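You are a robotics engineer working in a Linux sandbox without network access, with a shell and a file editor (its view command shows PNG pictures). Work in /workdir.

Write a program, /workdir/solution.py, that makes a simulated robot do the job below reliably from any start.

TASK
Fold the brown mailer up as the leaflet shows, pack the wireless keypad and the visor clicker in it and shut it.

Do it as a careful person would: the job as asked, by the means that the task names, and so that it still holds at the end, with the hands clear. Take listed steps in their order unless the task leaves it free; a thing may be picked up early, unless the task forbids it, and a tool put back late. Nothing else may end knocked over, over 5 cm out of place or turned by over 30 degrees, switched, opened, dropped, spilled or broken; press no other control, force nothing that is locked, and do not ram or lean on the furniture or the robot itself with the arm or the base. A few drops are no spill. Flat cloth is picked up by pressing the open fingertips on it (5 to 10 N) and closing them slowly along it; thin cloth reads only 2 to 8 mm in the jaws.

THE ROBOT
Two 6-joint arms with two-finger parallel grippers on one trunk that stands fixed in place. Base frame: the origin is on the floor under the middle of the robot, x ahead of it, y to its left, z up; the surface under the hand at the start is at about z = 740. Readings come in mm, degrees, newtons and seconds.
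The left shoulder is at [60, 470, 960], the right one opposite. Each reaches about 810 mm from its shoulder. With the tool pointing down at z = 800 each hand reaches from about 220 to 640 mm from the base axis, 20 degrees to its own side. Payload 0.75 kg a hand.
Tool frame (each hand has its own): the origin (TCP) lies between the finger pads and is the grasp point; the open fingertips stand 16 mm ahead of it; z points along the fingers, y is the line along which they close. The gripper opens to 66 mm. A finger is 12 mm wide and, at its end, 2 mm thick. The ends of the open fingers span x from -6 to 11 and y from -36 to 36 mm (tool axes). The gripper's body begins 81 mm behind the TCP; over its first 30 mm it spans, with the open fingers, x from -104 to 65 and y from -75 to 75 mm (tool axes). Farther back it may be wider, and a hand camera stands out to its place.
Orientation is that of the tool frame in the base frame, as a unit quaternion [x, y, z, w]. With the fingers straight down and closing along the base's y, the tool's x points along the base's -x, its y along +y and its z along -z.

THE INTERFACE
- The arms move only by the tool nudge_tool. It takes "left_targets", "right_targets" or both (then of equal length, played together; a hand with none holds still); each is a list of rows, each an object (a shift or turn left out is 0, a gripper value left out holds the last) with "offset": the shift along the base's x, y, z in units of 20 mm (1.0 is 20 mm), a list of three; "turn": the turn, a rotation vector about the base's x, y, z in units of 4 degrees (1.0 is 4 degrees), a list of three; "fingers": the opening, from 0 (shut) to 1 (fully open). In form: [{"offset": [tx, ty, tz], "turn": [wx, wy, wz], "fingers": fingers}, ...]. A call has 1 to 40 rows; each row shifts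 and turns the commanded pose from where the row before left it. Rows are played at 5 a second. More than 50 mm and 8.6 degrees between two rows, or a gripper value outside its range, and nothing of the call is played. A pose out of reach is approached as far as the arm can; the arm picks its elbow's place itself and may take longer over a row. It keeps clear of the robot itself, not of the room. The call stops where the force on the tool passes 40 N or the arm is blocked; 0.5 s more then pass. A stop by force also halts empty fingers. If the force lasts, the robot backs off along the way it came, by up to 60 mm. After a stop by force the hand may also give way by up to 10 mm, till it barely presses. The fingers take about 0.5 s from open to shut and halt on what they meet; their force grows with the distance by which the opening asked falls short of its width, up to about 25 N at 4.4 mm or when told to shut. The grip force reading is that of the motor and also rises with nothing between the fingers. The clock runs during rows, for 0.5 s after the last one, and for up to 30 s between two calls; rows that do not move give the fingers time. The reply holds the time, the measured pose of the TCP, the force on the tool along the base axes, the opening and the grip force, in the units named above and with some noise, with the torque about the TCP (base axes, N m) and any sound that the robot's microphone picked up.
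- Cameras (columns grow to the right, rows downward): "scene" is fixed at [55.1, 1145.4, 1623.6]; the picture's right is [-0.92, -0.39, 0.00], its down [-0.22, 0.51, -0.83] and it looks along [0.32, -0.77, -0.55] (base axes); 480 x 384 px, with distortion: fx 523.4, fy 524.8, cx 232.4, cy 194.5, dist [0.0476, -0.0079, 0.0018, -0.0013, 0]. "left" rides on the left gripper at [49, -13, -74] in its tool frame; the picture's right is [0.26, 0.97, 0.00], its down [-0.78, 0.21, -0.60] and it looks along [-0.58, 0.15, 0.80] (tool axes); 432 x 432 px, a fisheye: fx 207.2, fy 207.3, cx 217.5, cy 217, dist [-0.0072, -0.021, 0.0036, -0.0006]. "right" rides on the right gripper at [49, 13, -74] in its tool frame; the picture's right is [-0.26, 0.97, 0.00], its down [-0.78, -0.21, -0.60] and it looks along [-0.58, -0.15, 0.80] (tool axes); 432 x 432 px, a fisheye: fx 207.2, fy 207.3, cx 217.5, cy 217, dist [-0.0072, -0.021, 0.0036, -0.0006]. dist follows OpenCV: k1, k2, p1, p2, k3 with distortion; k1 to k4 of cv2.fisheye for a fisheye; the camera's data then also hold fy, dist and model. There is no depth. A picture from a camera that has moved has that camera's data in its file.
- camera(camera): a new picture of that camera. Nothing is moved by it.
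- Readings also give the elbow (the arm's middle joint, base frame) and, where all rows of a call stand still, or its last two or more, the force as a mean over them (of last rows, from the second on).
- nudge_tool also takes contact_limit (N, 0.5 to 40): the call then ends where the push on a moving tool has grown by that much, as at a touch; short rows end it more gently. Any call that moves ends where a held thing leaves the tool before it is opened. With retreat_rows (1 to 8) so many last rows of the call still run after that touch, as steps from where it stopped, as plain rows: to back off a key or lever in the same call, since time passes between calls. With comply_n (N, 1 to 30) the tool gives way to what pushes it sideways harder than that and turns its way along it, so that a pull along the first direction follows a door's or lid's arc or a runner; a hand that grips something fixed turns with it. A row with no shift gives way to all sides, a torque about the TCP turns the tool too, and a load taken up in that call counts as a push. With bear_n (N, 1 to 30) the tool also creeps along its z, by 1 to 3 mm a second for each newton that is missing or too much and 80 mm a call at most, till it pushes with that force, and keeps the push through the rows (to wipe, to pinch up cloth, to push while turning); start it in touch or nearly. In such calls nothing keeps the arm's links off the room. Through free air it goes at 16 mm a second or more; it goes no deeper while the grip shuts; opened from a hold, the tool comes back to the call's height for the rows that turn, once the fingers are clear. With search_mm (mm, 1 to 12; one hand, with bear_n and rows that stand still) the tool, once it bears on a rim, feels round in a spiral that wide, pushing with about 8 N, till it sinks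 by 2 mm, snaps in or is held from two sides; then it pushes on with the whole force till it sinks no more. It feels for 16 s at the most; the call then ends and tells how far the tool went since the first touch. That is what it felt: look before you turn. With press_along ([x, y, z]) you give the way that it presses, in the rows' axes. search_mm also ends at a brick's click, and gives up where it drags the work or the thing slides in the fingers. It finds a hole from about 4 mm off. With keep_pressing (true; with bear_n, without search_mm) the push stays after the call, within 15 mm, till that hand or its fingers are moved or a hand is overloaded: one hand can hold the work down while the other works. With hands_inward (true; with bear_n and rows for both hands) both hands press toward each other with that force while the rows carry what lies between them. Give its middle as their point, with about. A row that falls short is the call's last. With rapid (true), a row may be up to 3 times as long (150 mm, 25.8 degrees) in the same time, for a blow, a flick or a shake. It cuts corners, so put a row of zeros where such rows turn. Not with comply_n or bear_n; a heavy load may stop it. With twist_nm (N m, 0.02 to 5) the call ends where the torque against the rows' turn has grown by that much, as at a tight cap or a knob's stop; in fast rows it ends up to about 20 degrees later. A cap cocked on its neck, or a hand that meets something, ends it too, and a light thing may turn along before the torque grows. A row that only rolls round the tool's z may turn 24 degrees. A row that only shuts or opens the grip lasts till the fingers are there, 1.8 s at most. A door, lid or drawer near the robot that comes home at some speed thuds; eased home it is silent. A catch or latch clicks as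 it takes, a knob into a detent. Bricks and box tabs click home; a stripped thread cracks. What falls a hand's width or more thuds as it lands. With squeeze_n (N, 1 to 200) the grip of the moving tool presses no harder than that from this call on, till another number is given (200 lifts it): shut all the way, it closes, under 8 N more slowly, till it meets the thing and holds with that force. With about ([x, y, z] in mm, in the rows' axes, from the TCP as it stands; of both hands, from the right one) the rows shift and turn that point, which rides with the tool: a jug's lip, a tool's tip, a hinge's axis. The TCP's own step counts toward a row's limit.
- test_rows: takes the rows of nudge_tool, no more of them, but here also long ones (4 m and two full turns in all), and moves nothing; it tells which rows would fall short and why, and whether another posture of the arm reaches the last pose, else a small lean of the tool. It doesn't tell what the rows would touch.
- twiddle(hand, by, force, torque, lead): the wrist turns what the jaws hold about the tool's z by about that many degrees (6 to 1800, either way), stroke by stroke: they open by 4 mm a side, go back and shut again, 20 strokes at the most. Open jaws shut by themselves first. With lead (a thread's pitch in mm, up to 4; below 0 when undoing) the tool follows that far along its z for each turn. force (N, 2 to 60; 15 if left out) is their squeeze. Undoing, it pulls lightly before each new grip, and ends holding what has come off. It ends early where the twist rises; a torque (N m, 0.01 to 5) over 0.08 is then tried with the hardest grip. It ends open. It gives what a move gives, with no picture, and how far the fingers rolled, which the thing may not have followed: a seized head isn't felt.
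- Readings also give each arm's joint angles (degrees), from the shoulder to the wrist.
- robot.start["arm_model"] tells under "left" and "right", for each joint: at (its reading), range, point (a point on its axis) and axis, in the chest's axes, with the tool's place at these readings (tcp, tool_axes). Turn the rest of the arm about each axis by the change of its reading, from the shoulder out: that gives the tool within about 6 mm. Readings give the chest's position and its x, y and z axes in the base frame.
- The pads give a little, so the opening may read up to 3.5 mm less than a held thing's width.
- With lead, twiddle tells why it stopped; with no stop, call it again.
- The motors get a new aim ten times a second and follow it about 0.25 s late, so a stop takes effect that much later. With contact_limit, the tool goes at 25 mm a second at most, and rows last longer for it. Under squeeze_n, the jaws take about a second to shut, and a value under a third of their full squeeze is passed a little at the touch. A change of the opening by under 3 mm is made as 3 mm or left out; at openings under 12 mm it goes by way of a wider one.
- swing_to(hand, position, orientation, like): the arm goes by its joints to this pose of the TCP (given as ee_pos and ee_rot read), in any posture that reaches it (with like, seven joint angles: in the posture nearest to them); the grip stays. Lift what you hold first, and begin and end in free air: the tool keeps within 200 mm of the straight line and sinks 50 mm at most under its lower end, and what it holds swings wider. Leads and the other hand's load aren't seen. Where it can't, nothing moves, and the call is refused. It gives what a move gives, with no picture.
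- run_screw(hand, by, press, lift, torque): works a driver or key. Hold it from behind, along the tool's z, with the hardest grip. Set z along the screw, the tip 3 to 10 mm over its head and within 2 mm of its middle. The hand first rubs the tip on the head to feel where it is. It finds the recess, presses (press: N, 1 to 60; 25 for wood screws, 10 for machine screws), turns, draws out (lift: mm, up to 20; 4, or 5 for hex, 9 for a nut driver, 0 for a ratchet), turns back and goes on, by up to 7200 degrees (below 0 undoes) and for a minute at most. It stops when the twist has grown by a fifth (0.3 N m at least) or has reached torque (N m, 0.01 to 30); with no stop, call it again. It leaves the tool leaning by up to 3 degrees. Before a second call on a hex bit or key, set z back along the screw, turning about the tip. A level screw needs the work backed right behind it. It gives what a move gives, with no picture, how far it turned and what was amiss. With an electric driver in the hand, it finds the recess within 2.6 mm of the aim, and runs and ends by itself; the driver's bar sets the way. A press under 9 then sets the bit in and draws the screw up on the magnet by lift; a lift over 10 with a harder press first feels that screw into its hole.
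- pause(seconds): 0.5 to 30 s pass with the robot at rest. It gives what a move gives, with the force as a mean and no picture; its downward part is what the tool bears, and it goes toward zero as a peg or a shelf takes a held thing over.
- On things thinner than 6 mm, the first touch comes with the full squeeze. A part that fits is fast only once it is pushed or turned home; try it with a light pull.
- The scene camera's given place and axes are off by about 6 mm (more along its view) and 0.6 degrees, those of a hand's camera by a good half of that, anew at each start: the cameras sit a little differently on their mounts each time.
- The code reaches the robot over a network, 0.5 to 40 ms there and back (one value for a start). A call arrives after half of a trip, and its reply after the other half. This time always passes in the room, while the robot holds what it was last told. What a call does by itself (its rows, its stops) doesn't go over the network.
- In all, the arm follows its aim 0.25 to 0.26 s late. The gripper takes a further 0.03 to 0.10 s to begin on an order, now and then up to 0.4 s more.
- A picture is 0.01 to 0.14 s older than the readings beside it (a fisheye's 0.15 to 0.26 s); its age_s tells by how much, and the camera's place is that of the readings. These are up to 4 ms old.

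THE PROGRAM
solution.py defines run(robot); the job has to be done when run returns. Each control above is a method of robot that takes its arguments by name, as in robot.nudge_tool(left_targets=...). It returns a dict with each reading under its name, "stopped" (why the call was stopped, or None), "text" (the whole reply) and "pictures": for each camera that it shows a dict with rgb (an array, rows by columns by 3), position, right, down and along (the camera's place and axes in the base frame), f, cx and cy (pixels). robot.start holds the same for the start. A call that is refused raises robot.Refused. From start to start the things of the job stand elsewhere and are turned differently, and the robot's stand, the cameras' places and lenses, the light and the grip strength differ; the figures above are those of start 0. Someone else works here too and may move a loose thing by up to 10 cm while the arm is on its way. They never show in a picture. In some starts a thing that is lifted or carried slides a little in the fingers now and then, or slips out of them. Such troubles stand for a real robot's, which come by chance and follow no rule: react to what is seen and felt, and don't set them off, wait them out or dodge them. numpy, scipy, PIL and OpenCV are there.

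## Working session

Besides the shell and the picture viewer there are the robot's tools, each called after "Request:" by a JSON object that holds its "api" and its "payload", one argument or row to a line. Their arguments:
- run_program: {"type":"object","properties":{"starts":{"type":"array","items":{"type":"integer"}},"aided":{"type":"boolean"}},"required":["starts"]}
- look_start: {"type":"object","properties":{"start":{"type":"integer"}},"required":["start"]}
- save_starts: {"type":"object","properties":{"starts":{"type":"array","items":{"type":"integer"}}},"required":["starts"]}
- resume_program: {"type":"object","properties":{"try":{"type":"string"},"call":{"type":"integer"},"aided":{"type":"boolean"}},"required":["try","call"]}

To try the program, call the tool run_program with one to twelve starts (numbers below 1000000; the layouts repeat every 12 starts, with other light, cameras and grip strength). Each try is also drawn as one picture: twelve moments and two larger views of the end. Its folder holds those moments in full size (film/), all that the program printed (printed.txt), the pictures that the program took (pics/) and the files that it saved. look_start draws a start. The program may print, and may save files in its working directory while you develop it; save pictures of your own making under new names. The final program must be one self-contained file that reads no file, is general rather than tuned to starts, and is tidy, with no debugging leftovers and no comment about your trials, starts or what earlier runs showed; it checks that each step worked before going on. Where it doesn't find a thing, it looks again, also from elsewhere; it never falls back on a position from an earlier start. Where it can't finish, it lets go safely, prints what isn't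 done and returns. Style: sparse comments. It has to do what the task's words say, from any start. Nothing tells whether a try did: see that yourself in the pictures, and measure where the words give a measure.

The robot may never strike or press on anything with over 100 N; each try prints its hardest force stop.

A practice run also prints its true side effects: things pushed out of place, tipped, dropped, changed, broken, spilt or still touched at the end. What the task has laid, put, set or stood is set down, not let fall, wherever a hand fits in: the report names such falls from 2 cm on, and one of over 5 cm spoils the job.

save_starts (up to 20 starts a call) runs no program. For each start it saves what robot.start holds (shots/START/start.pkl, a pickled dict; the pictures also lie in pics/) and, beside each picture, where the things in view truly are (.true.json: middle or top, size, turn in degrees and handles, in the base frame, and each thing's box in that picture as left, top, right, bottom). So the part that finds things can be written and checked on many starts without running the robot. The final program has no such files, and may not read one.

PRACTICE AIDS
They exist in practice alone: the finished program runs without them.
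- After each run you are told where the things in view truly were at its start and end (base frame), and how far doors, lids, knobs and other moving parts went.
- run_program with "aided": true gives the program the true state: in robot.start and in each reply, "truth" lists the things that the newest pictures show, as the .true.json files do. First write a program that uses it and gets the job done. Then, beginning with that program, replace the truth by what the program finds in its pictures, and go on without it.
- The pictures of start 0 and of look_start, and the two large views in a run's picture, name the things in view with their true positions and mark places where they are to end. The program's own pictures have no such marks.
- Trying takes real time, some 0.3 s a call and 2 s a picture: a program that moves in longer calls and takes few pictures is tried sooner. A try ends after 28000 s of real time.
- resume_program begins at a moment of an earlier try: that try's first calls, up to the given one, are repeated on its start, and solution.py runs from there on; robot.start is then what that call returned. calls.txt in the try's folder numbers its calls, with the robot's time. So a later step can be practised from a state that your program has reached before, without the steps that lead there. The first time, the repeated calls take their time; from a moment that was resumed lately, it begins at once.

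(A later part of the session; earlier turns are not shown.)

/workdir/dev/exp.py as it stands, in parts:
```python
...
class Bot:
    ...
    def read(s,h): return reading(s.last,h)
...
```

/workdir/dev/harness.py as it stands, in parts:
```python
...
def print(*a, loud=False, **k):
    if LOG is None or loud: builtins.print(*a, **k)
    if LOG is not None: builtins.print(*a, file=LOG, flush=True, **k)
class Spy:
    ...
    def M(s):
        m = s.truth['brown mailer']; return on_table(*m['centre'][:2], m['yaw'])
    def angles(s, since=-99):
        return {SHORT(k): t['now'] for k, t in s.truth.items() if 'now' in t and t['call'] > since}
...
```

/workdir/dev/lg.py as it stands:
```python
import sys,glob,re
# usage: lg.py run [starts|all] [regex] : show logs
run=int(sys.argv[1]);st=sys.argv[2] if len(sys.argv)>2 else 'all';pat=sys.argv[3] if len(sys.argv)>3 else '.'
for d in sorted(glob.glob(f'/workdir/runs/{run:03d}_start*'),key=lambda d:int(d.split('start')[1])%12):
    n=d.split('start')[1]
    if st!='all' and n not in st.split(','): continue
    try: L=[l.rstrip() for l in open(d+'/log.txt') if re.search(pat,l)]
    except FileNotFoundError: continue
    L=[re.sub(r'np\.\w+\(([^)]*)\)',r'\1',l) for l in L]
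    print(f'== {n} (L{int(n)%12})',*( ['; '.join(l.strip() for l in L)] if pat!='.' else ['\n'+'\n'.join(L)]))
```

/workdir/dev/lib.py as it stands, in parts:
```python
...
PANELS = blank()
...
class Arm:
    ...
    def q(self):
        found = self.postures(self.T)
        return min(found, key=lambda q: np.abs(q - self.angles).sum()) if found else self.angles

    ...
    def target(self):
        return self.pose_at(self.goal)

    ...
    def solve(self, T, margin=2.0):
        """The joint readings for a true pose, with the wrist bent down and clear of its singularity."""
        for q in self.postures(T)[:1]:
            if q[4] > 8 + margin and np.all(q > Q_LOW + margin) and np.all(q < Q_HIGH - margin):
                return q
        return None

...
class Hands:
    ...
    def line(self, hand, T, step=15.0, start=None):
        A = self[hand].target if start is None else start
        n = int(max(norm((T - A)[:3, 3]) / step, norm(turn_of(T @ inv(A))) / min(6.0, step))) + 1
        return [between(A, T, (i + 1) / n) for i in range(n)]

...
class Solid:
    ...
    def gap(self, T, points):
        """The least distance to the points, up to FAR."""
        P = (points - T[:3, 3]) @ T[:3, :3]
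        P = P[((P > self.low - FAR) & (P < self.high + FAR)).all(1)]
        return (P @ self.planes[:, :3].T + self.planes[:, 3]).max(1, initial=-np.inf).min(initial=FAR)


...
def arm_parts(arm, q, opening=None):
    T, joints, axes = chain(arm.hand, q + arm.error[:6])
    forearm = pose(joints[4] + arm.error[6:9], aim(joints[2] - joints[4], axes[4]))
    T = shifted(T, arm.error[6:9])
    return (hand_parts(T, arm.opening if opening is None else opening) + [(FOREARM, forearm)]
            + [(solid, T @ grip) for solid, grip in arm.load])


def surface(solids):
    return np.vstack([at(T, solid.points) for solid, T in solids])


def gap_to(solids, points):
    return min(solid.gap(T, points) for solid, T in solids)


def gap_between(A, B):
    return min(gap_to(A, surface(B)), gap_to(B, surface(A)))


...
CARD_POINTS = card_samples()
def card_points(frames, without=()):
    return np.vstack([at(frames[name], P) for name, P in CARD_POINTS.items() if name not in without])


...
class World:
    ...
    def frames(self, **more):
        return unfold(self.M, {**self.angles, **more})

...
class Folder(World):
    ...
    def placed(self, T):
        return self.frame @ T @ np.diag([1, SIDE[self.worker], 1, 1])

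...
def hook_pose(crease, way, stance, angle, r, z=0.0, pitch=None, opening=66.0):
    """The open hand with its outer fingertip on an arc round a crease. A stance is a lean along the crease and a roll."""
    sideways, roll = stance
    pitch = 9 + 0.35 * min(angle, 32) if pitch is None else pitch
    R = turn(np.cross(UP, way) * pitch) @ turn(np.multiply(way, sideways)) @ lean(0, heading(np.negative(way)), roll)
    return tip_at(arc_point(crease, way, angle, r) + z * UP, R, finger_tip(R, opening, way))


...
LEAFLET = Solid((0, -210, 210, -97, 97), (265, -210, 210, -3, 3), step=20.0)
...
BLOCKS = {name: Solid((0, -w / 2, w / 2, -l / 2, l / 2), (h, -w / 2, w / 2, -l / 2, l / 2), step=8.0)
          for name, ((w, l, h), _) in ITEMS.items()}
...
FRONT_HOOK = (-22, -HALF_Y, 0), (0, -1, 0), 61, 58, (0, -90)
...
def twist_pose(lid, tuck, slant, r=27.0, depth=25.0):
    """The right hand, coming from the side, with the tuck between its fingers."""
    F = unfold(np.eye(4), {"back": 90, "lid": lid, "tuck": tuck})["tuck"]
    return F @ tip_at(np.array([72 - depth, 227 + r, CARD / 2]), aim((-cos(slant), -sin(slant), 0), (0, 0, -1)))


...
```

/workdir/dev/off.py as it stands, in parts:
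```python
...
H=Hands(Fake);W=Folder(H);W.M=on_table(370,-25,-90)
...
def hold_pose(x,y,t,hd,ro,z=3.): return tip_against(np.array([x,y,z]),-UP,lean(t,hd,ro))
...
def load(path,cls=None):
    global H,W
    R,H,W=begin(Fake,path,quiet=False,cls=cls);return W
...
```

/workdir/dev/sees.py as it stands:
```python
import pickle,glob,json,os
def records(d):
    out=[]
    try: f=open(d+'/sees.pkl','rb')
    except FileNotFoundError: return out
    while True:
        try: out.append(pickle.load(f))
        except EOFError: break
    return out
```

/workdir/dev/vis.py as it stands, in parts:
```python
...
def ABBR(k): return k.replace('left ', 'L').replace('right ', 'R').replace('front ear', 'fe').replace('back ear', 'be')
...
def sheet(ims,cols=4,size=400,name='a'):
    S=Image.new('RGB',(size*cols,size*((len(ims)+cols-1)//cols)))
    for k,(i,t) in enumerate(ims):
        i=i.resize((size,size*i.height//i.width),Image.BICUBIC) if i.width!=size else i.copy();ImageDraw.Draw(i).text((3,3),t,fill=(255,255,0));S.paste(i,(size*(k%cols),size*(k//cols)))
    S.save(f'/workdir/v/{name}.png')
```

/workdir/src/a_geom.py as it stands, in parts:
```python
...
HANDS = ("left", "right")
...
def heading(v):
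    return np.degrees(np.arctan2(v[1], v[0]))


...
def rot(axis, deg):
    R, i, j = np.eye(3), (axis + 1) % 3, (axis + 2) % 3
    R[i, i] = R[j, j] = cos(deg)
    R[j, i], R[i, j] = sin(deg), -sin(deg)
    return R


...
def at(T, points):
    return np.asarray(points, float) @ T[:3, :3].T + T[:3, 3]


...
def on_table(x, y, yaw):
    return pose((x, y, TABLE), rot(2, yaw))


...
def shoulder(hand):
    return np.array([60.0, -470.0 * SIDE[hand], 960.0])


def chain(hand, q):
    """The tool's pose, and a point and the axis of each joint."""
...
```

View /workdir/v/a.png

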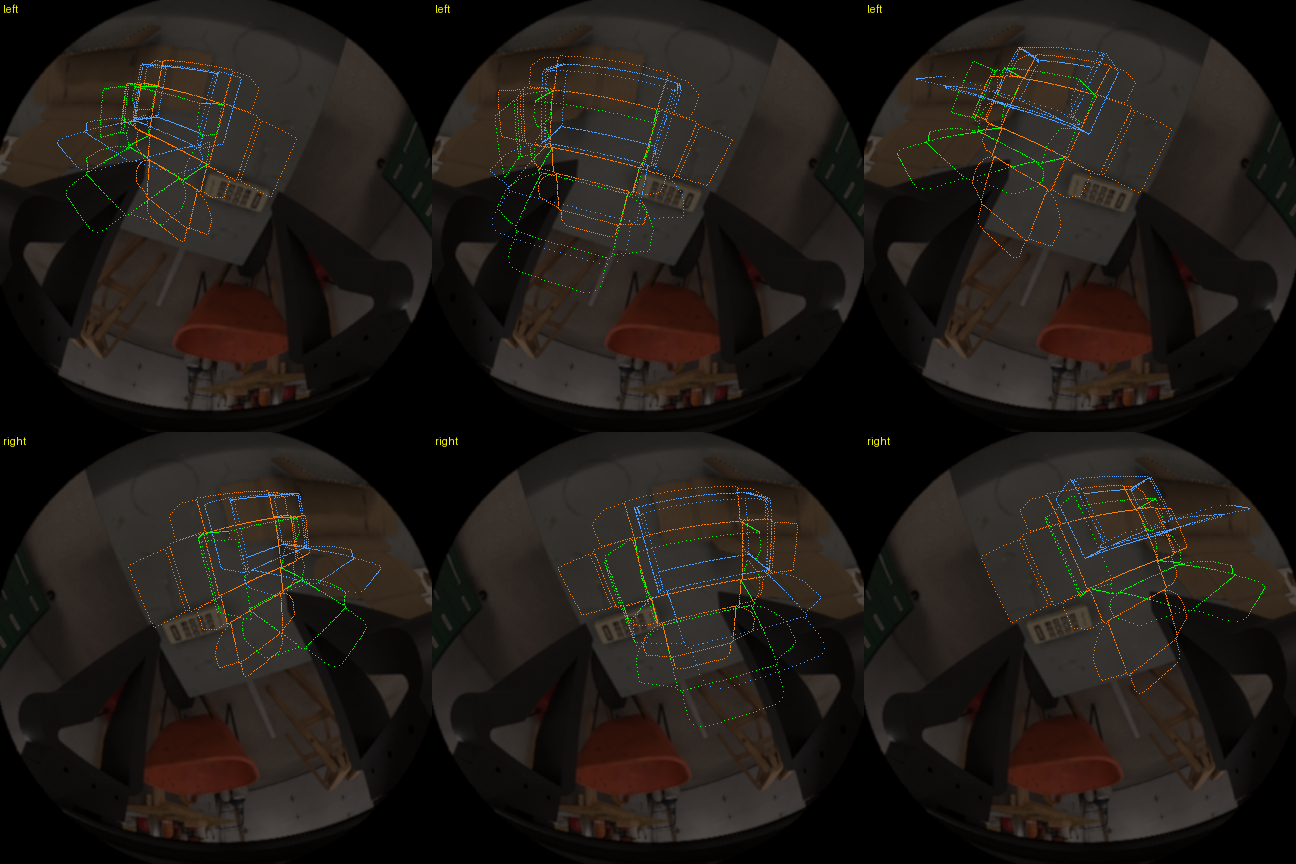

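```bash
cd /workdir && python3 dev/lg.py 55 all 'spot|aside|FAILED|slide|slid|draw' | cut -c1-520; ls runs/055_start20/m; cat > dev/map.py <<'E'
exec(open('/workdir/dev/vis.py').read())
ims=[]
for d in sorted(glob.glob('runs/%03d_*'%int(sys.argv[1])),key=lambda d:int(d.split('start')[1])%12):
    fs=sorted(glob.glob(d+'/m/*.pkl'),key=lambda f:int(f.split('/')[-1][:-4]));im=Image.new('RGB',(440,400),(30,30,30));D=ImageDraw.Draw(im)
    def px(P): return [(230-p[1]*.3,370-p[0]*.36*1/1.2) for p in P]
    for f,col in ((fs[0],(120,120,120)),(fs[min(2,len(fs)-1)],(255,180,80))):
        C=pickle.load(open(f,'rb'));w=C['world'];D.polygon(px(w['table']),outline=(0,160,0))
        for n,p in PANELS.items(): D.polygon(px(at(w['M'],np.c_[p[3],p[3][:,0]*0])),outline=col)
        for n,T in C['obstacles'].items():
            s=BLOCKS.get(n,LEAFLET);D.polygon(px(at(T,[(s.low[0],s.low[1],0),(s.high[0],s.low[1],0),(s.high[0],s.high[1],0),(s.low[0],s.high[1],0)])),outline=col)
    for h in HANDS:
        D.line(px([shoulder(h)+rot(2,a)@(590,0,0) for a in range(-90,91,5)]),fill=(60,60,160))
    D.line(px([(188,-700),(188,700)]),fill=(160,0,0));ims.append((im,d[5:]+' L%d'%(int(d.split('start')[1])%12)))
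sheet(ims,4,440)
E
python3 dev/map.py 55
```

```text
== 12 (L0) spot [386. -22.] -91.0; aside keypad (554, -344, 0) (0, 0, 0); slide [-125.    0.    3.] [ 70. -10.   3.] (0, 0); slid [array([ 5.1,  6.3, -0.3]), array([-1.8, -3.7, -0.2])]; slide [-125.    0.    3.] [125.   0.   3.] (0, 0); slid [array([-1.3,  1.3, -0.4]), array([-4.7,  1.7, -0.1])]
== 13 (L1) spot [390. -40.] -91.0; slide [-70. -10.   3.] [125.   0.   3.] (0, 0); slid [array([ 0.9,  2.4, -0.5]), array([-2.7, -2.7, -0.3])]; slide [-70. -10.   3.] [125.   0.   3.] (0, 0); slid [array([-1.2,  2.2, -2.6]), array([-1.6,  2.5,  0. ])]; slide [-70. -10.   3.] [125.   0.   3.] (0, 0); slid [array([-2.4,  0.7, -0.1]), array([-2.6,  2.8, -0.3])]; slide [-70. -10.   3.] [125.   0.   3.] (0, 0); slid [array([ 1. ,  1. , -0.1]), array([ 1. ,  0.4, -0. ])]; slide [-70. -10.   3.] [125.   0.   3.] (0, 0); s
== 14 (L2) spot [390. -28.] -91.0; aside keypad (338, -308, 60) (0, 0, 0); aside keypad (338, -308, 60) (0, 0, 0); slide [-125.    0.    3.] [125.   0.   3.] (0, 0); slid [array([-3.2,  0.2,  1. ]), array([-1.7,  0.1, -0.4])]; slide [-125.    0.    3.] [125.   0.   3.] (0, 0); slid [array([-2.5,  0.8,  0.5]), array([-2.7,  1.1, -0.4])]
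== 15 (L3) spot [374.   8.] -91.0; slide [-70. -10.   3.] [112.  85.   3.] (0, 0); slid [array([-4.3,  0.4, -0.1]), array([-0.7, -4.4, -0.8])]; slide [-70. -10.   3.] [125.   0.   3.] (0, 0); slid [array([ 1.1,  1.3, -0.2]), array([-5.5, -2.5, -4. ])]; slide [-112.   85.    3.] [125.   0.   3.] (0, 0); slid [array([-1. ,  3.6, -4.6]), array([ 0.6, -2.3, -0.1])]
== 16 (L4) spot [386. -22.] -91.0; aside keypad (566, -236, 0) (0, 0, 0); slide [-125.    0.    3.] [125.   0.   3.] (0, 0); slid [array([ 1.1,  3.5, -0.7]), array([ 0.4, -5.4,  0.5])]; slide [-125.    0.    3.] [125.   0.   3.] (0, 0); slid [array([ 0.5,  0.2, -0.3]), array([-3.6, -0.3, -0.5])]; FAILED step 2 raise the back wall at call 236: Trouble('the right arm cannot reach') in ['back_wall', 'go', 'joint_path']
== 17 (L5) spot [386. -22.] -91.0; aside keypad (566, -236, 0) (0, 0, 0); slide [-70. -10.   3.] [125.   0.   3.] (0, 0); slid [array([-0.6,  3.7, -0.7]), array([-1.5, -2.6,  0.3])]; slide [-125.    0.    3.] [125.   0.   3.] (0, 0); slid [array([-0.8,  2.2, -0.3]), array([-2. ,  2.3, -0.3])]; FAILED step 6 roll the right side wall in at call 515: Trouble('the right hand has no room') in ['side_wall', 'curl_side', 'choose']
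== 18 (L6) spot [386. -22.] -91.0; aside keypad (554, -236, 0) (0, 0, 0); slide [-125.    0.    3.] [125.   0.   3.] (0, 0); slid [array([ 0.9,  1.5, -0.5]), array([ 0.3, -2.1,  0.7])]
== 19 (L7) spot [386. -22.] -91.0; aside clicker (434, 256, 60) (180, 0, 0); aside keypad (542, -308, 150) (0, 0, 0); slide [-70. -10.   3.] [125.   0.   3.] (0, 1); slid [array([-1.6,  0.2, -0.5]), array([-1.5, -0.6, -0.1])]; slide [-125.    0.    3.] [125.   0.   3.] (0, 0); slid [array([-2.7, -3.4, -0.6]), array([ 1.9, -2.6, -0.2])]; FAILED step 3 raise the front wall at call 384: Trouble('the right hand finds no free way') in ['front_wall', 'lift', 'hook', 'reach', 'travel']
== 20 (L8) spot [386. -22.] -91.0; aside keypad None (0, 0, 0); aside keypad None (0, 0, 0); aside keypad None (0, 0, 0); aside keypad None (0, 0, 0); aside keypad None (0, 0, 0); aside keypad None (0, 0, 0); aside keypad None (0, 0, 0); aside keypad None (0, 0, 0); FAILED step 1 bring the mailer within reach at call 418: Trouble('the mailer cannot be brought within reach') in ['make_room']
== 21 (L9) spot [386. -22.] -91.0; aside keypad (494, -344, 90) (0, 0, 0); slide [-70. -10.   3.] [125.   0.   3.] (0, 0); slid [array([ 1.2,  3.4, -0.6]), array([-1.2, -0.7, -1.1])]; FAILED step 2 raise the back wall at call 214: Trouble('the right arm cannot reach') in ['back_wall', 'go', 'joint_path']
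== 22 (L10) spot [390. -34.] -91.0; aside keypad (338, -308, 60) (0, 0, 0); slide [-70. -10.   3.] [125.   0.   3.] (0, 0); slid [array([ 1. ,  4.3, -3.3]), array([-0.8, -0.5, -0.3])]; slide [-70. -10.   3.] [125.   0.   3.] (0, 0); slid [array([-0.5,  2.6, -0.3]), array([-2. , -0.2, -0.6])]; slide [-70. -10.   3.] [125.   0.   3.] (0, 0); slid [array([-0.1,  2.9, -0.2]), array([ 0.1,  0.6, -0.1])]
== 23 (L11) spot [378. -22.] -89.0; aside keypad (554, -236, 0) (0, 0, 0); slide [-100.  178.    3.] [112.  85.   3.] (0, 0); slid [array([ 0.1,  6.6, -0.9]), array([-2. , -0.9,  0.5])]; slide [-125.    0.    3.] [125.   0.   3.] (0, 0); slid [array([ 3.2,  3.3, -0.3]), array([-0.9, -1.5, -0.3])]; FAILED step 4 turn the left ears in at call 335: Trouble('the left hand has no room') in ['ears', 'ear', 'choose']
420.pkl
71.pkl
```

View /workdir/v/a.png

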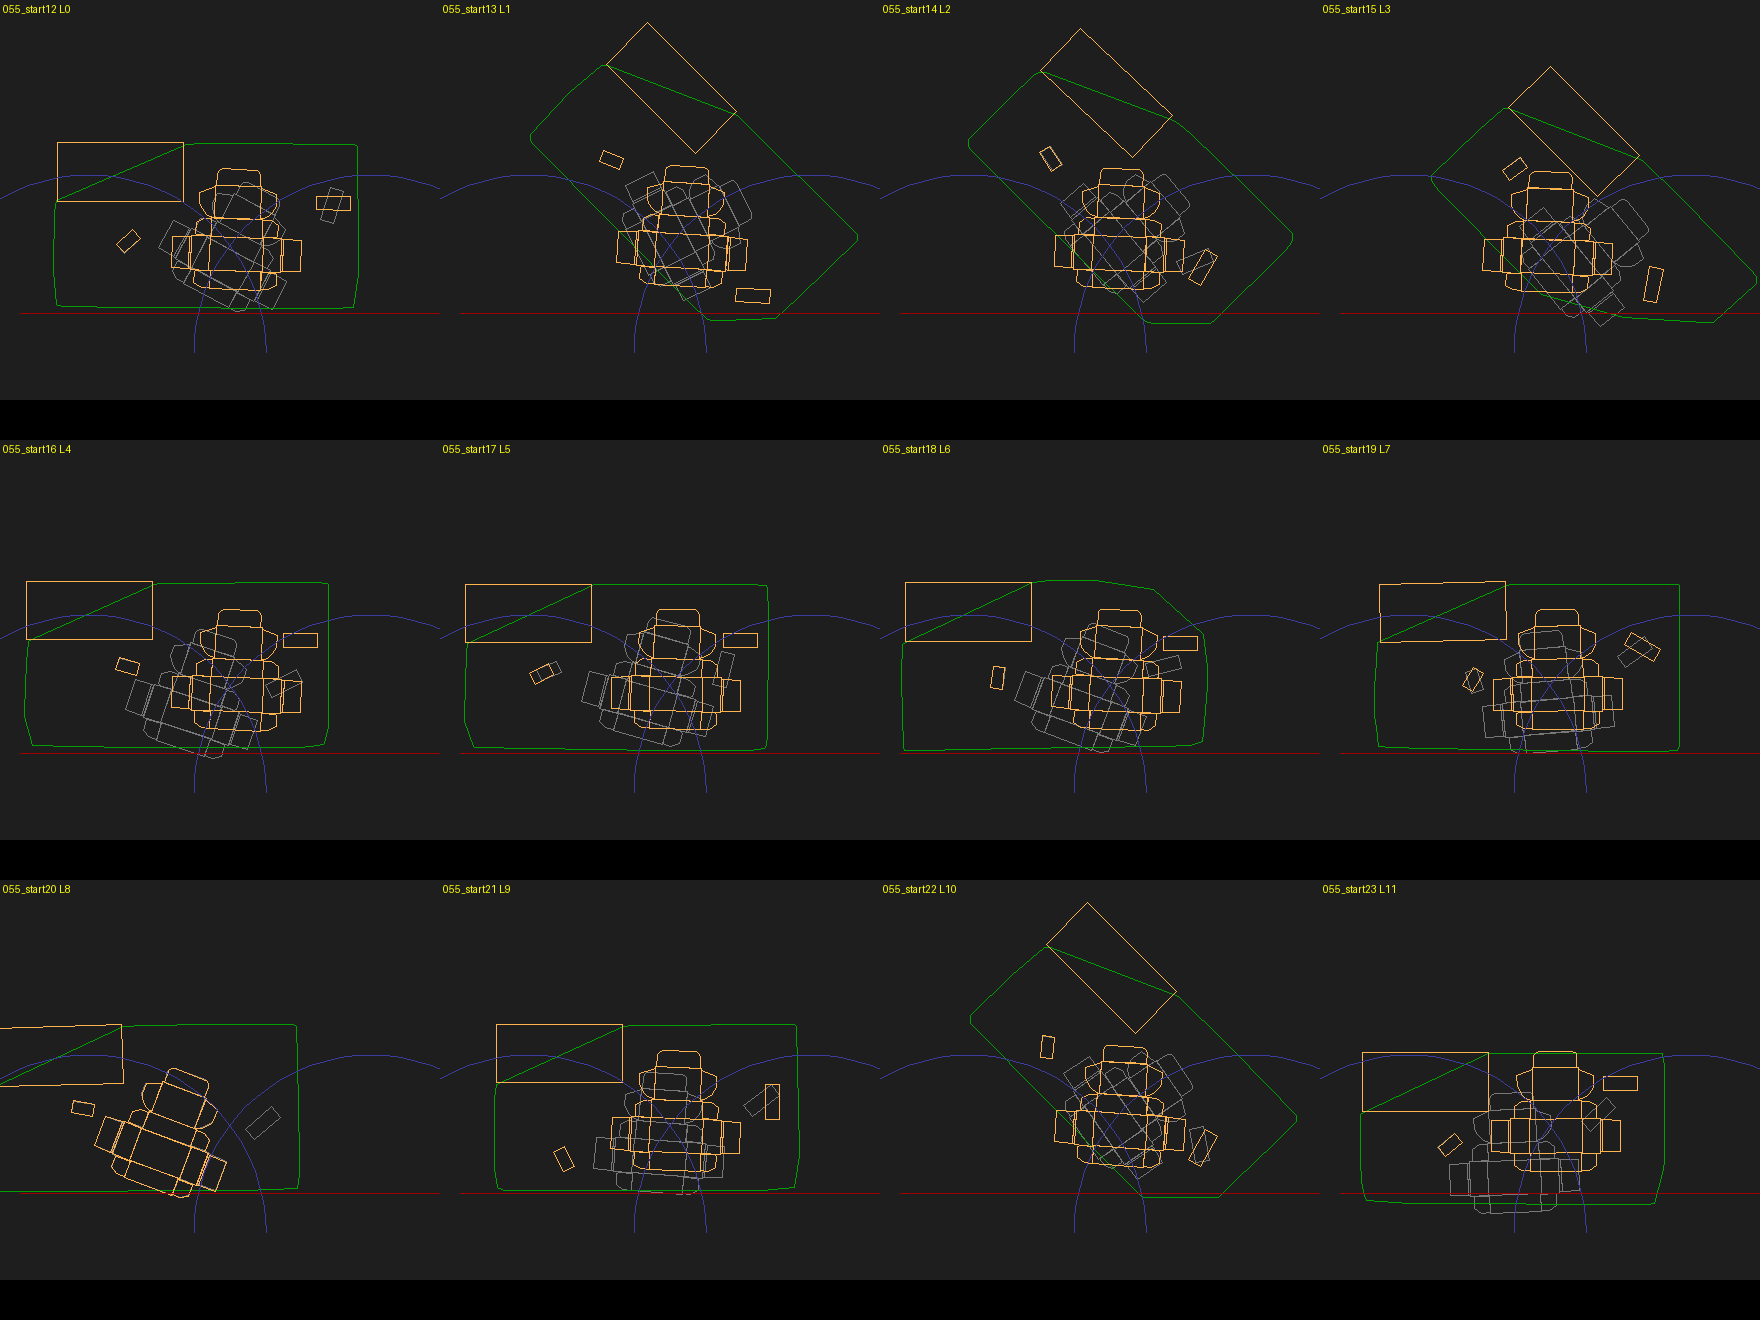

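```bash
cd /workdir && grep -n "leant" -r runs/0[56]*/printed.txt runs/0[56]*/log.txt 2>/dev/null | cut -c1-220 | head -20; ls runs/065_start12/m | tr '\n' ' '; cat > /tmp/t3.py <<'E'
exec(open('/workdir/dev/off.py').read())
W=load('/workdir/runs/065_start12/m/883.pkl')
print(W.worker,W.M[:2,3],heading(W.M[:,0]),{ABBR(k):round(v) for k,v in W.angles.items()})
a=H['left'];P=arm_parts(a,a.goal,0)
for t in (64,90,116):
    C=card_points(W.frames(tuck=t));print(t,[round(s.gap(T,C)) for s,T in P])
for t in (64,116):
  Q=arm_parts(H['right'],H['right'].solve(W.placed(twist_pose(0,t,25))),3);print('arms',[round(min(gap_to([p],surface(Q)),gap_to(Q,surface([p])))) for p in P])
print(at(inv(W.M),[a.target[:3,3],at(a.target,(0,0,-100)),at(a.target,(0,0,-200))]), at(inv(W.M),chain('left',a.goal)[1]))
E
python3 /tmp/t3.py
```

```text
runs/065_start12/printed.txt:26:  [895] ODD the left wrist leant on something, up to 10 N
runs/065_start12/printed.txt:28:  [900] ODD the left wrist leant on something, up to 6 N
runs/055_start19/log.txt:48:  [379] ODD the left wrist leant on something, up to 5 N
runs/055_start19/log.txt:49:  [380] ODD the left wrist leant on something, up to 8 N
1008.pkl 1019.pkl 734.pkl 757.pkl 770.pkl 782.pkl 783.pkl 812.pkl 825.pkl 826.pkl 830.pkl 853.pkl 859.pkl 867.pkl 883.pkl 897.pkl 905.pkl 917.pkl 923.pkl 930.pkl 957.pkl 970.pkl 976.pkl 984.pkl 991.pkl 996.pkl /workdir
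right [330.6  -0.9] -86.61789609232619 {'Louter': 90, 'Ltop': 94, 'Lfe': 90, 'Lbe': 90, 'front': 90, 'back': 89, 'Router': 90, 'Rfe': 90, 'Rbe': 90, 'Rtop': 92, 'Rinner': 87, 'Rwing': -1, 'lid': -1, 'tuck': 0, 'Linner': 86, 'Lwing': 85}
64 [3, 3, 7, 23, 15, 10, 15]
90 [3, 3, 7, 23, 11, 10, 25]
116 [3, 3, 7, 22, 15, 10, 30]
arms [30, 30, 30, 30, 30, 30, 30]
arms [30, 30, 30, 21, 30, 30, 30]
[[ 24.8 -21.8  19. ]
 [-15.4 -28.5 110.3]
 [-55.7 -35.2 201.6]] [[-486.1 -242.3  220. ]
 [-486.1 -242.3  220. ]
 [-260.8 -131.7  395. ]
 [-124.3  -64.7  265.2]
 [ -56.1  -31.2  200.2]
 [ -15.4  -25.6  103.6]]
```

```bash
cd /workdir && sed -n 36,56p runs/055_start19/log.txt | cut -c1-200; ls runs/055_start19/m | tr '\n' ' '; grep -E "^(37[6-9]|38[0-2]) " runs/055_start19/forces.txt | cut -c1-220; grep -E "^(89[2-9]|90[0-1]) " runs/065_start12/forces.txt | cut -c1-200; cat > /tmp/t3.py <<'E'
exec(open('/workdir/dev/off.py').read())
import glob
f=max([f for f in glob.glob('/workdir/runs/055_start19/m/*.pkl') if int(f.split('/')[-1][:-4])<385],key=lambda f:int(f.split('/')[-1][:-4]))
W=load(f);print(f)
print(W.worker,W.M[:2,3],heading(W.M[:,0]),{ABBR(k):round(v) for k,v in W.angles.items()})
a=H['left'];P=arm_parts(a,a.goal,0)
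C=card_points(W.frames());print([round(s.gap(T,C)) for s,T in P])
c,w,l,top,st=FRONT_HOOK
for t in (0,30,58):
  Q=arm_parts(H['right'],H['right'].solve(W.placed(hook_pose(c,np.array(w,float),st,t,l))),66);print('arms',[round(min(gap_to([p],surface(Q)),gap_to(Q,surface([p])))) for p in P],[round(min(gap_to([p],surface(P)),gap_to(P,surface([p])))) for p in Q])
print(at(inv(W.M),[a.target[:3,3],at(a.target,(0,0,-100)),at(a.target,(0,0,-200))]))
E
python3 /tmp/t3.py
```

```text
MARK 2 call 268 t 440 cpu 43
[281] front_wall: Ltop=0  
  hook z 3.5 in -6.0 up -8.1 6.0 fast
[299] lift: box=375,-24,-100 front=0  
  hook z 3.6 in -6.0 up -14.0 6.0 fast
[316] lift: box=377,-24,-100 back=52  
  hook z 3.5 in -6.0 up -14.9 6.0 fast
[333] lift: box=380,-25,-100  
  hook z 3.5 in -6.0 up -15.0 6.0 fast
[350] lift: box=384,-25,-101  
  hook z 3.5 in -6.0 up -18.8 6.0 fast
[367] lift: box=399,-28,-101 back=51 Rbe=14  
  [379] ODD the left wrist leant on something, up to 5 N
  [380] ODD the left wrist leant on something, up to 8 N
  hook z 3.4 in -6.0 up -16.5 6.0 fast
[384] lift: box=402,-28,-102  
 (most recent call last):
  File "solution.py", line 1850, in play
    try: step(*args)
         ~~~~^^^^^^^
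  File "solution.py", line 1577, in front_wall
192.pkl 208.pkl 224.pkl 243.pkl 265.pkl 268.pkl 281.pkl 299.pkl 316.pkl 333.pkl 350.pkl 367.pkl 384.pkl 386.pkl 72.pkl 892 1358 nudge r [311.6 -23.2 755.6] F [ 1.7 -0.8 20. ] 20 w 0.0 | [375.2 -91.7 942.1] F [-0.2  0.8 -0.5] 1 w 40.0 tuck>reach>settle>send>play
893 1360 nudge r [311.6 -23.2 755.6] F [ 1.7 -1.  20.2] 20 w 0.0 | [371.9 -52.6 924.2] F [-5.4 -4.6  1.8] 7 w 40.0 tuck>go>run>send>play
894 1361 nudge r [311.6 -23.2 755.6] F [ 0.7  0.  19.6] 20 w 0.0 | [373.6 -51.8 924.9] F [-4.4 -5.1  0.7] 7 w 1.8 play>tuck>grip>send>play
895 1368 nudge r [312.5 -23.8 755.8] F [ 2.3 -3.4 16.3] 17 w 0.0 | [329.1 -45.1 895.5] F [-4.1 -2.7  6.2] 8 w 1.8 tuck>go>run>send>play
898 1372 pause  [312.5 -23.6 755.7] F [ 2.4 -0.9 18.2] 18 w 0.0 | [330.3 -44.7 895.3] F [-3.3 -3.6  5. ] 7 w 1.8 run>play>tuck>wait>wait
899 1377 pause  [312.4 -23.6 755.7] F [ 2.4 -1.4 19.2] 19 w 0.0 | [330.8 -44.6 895.3] F [-1.8 -2.2  3.5] 5 w 1.8 run>play>tuck>wait>wait
900 1380 nudge r [312.1 -23.7 755.7] F [ 2.1 -2.  17.3] 18 w 0.0 | [334.8 -46.7 915.7] F [-2.6 -1.2 -0.3] 3 w 1.8 tuck>go>run>send>play
901 1382 nudge r [312.  -23.6 755.7] F [ 2.6 -2.  18.4] 19 w 0.0 | [335.  -46.4 916.2] F [-0.2 -1.8 -3.6] 4 w 29.9 play>tuck>grip>send>play
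/workdir
/workdir/runs/055_start19/m/384.pkl
right [398.4 -27.8] -102.30913266313593 {'Lbe': 0, 'Ltop': 0, 'Louter': 0, 'back': 51, 'Lfe': 1, 'Rtop': 1, 'Rinner': 0, 'Router': 0, 'Rfe': 0, 'Rbe': 14, 'front': 0, 'Rwing': 1, 'lid': 0, 'tuck': 0, 'Linner': 0, 'Lwing': 0}
[22, 21, 30, 30, 30, 30, 30]
arms [12, 7, 11, 1, 20, 30, 30] [30, 7, 18, 30, 15, 1, 30]
arms [23, 20, 26, 9, 30, 30, 30] [30, 9, 20, 30, 21, 30, 30]
arms [30, 20, 19, 9, 29, 30, 30] [30, 9, 21, 30, 19, 29, 30]
[[ -58.3  -26.8   40.7]
 [-121.3  -23.5  118.4]
 [-184.3  -20.1  196. ]]grep: runs/055_start19/forces.txt: No such file or directory
```

```bash
cd /workdir && cat > /tmp/t3.py <<'E'
exec(open('/workdir/dev/off.py').read())
W=load('/workdir/runs/065_start12/m/883.pkl');W.M=on_table(340,-5,-90)
a=H['left']
def gaps(v):
    T=hold_pose(*v);q=a.solve(W.placed(T),3)
    if q is None or abs(T[2,1])>.6: return np.array([-50.])
    P=arm_parts(a,q,0);C=card_points(W.frames(),['floor','tuck']);I=surface([(BLOCKS[n],W.M@p) for n,p in W.contents.items()])
    K=np.vstack([at(W.frames(tuck=t)['tuck'],CARD_POINTS['tuck']) for t in (64,90,116)])
    return np.array([gap_to(P[:2],C)+6,gap_to(P[2:],C)+3,gap_to(P,I)+8,gap_to(P,K)-12,gap_between(P,Q)-12,surface(P)[surface(P)[:,2]<850,0].min()-188,q[4]])
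Q=arm_parts(H['right'],H['right'].solve(W.placed(twist_pose(0,116,25))),3)
print(gaps((34,-24,24,9,194)),{k:v[:2,3] for k,v in W.contents.items()})
for seed in (1,2):
  r=de(lambda v:-gaps(v).min()-.03*gaps(v).mean(),[(15,60),(-45,-8),(5,45),(-20,70),(0,360)],maxiter=25,popsize=10,seed=seed,polish=False,tol=0);print(r.x.round(),gaps(r.x))
E
timeout 500 python3 /tmp/t3.py
```

```text
/workdir
[ 9.5 12.5 14.6  1.7  9.6 43.8 30.6] {'clicker': array([-32.9, -27.8]), 'keypad': array([ 7.9, 26. ])}
[ 35. -19.  30.  14. 193.] [ 9.7  9.5 12.9  8.4 14.9 43.2 20.3]
[ 28. -18.  30.  15. 194.] [ 9.9 10.5  8.7  8.2 16.4 43.5 20.2]
```

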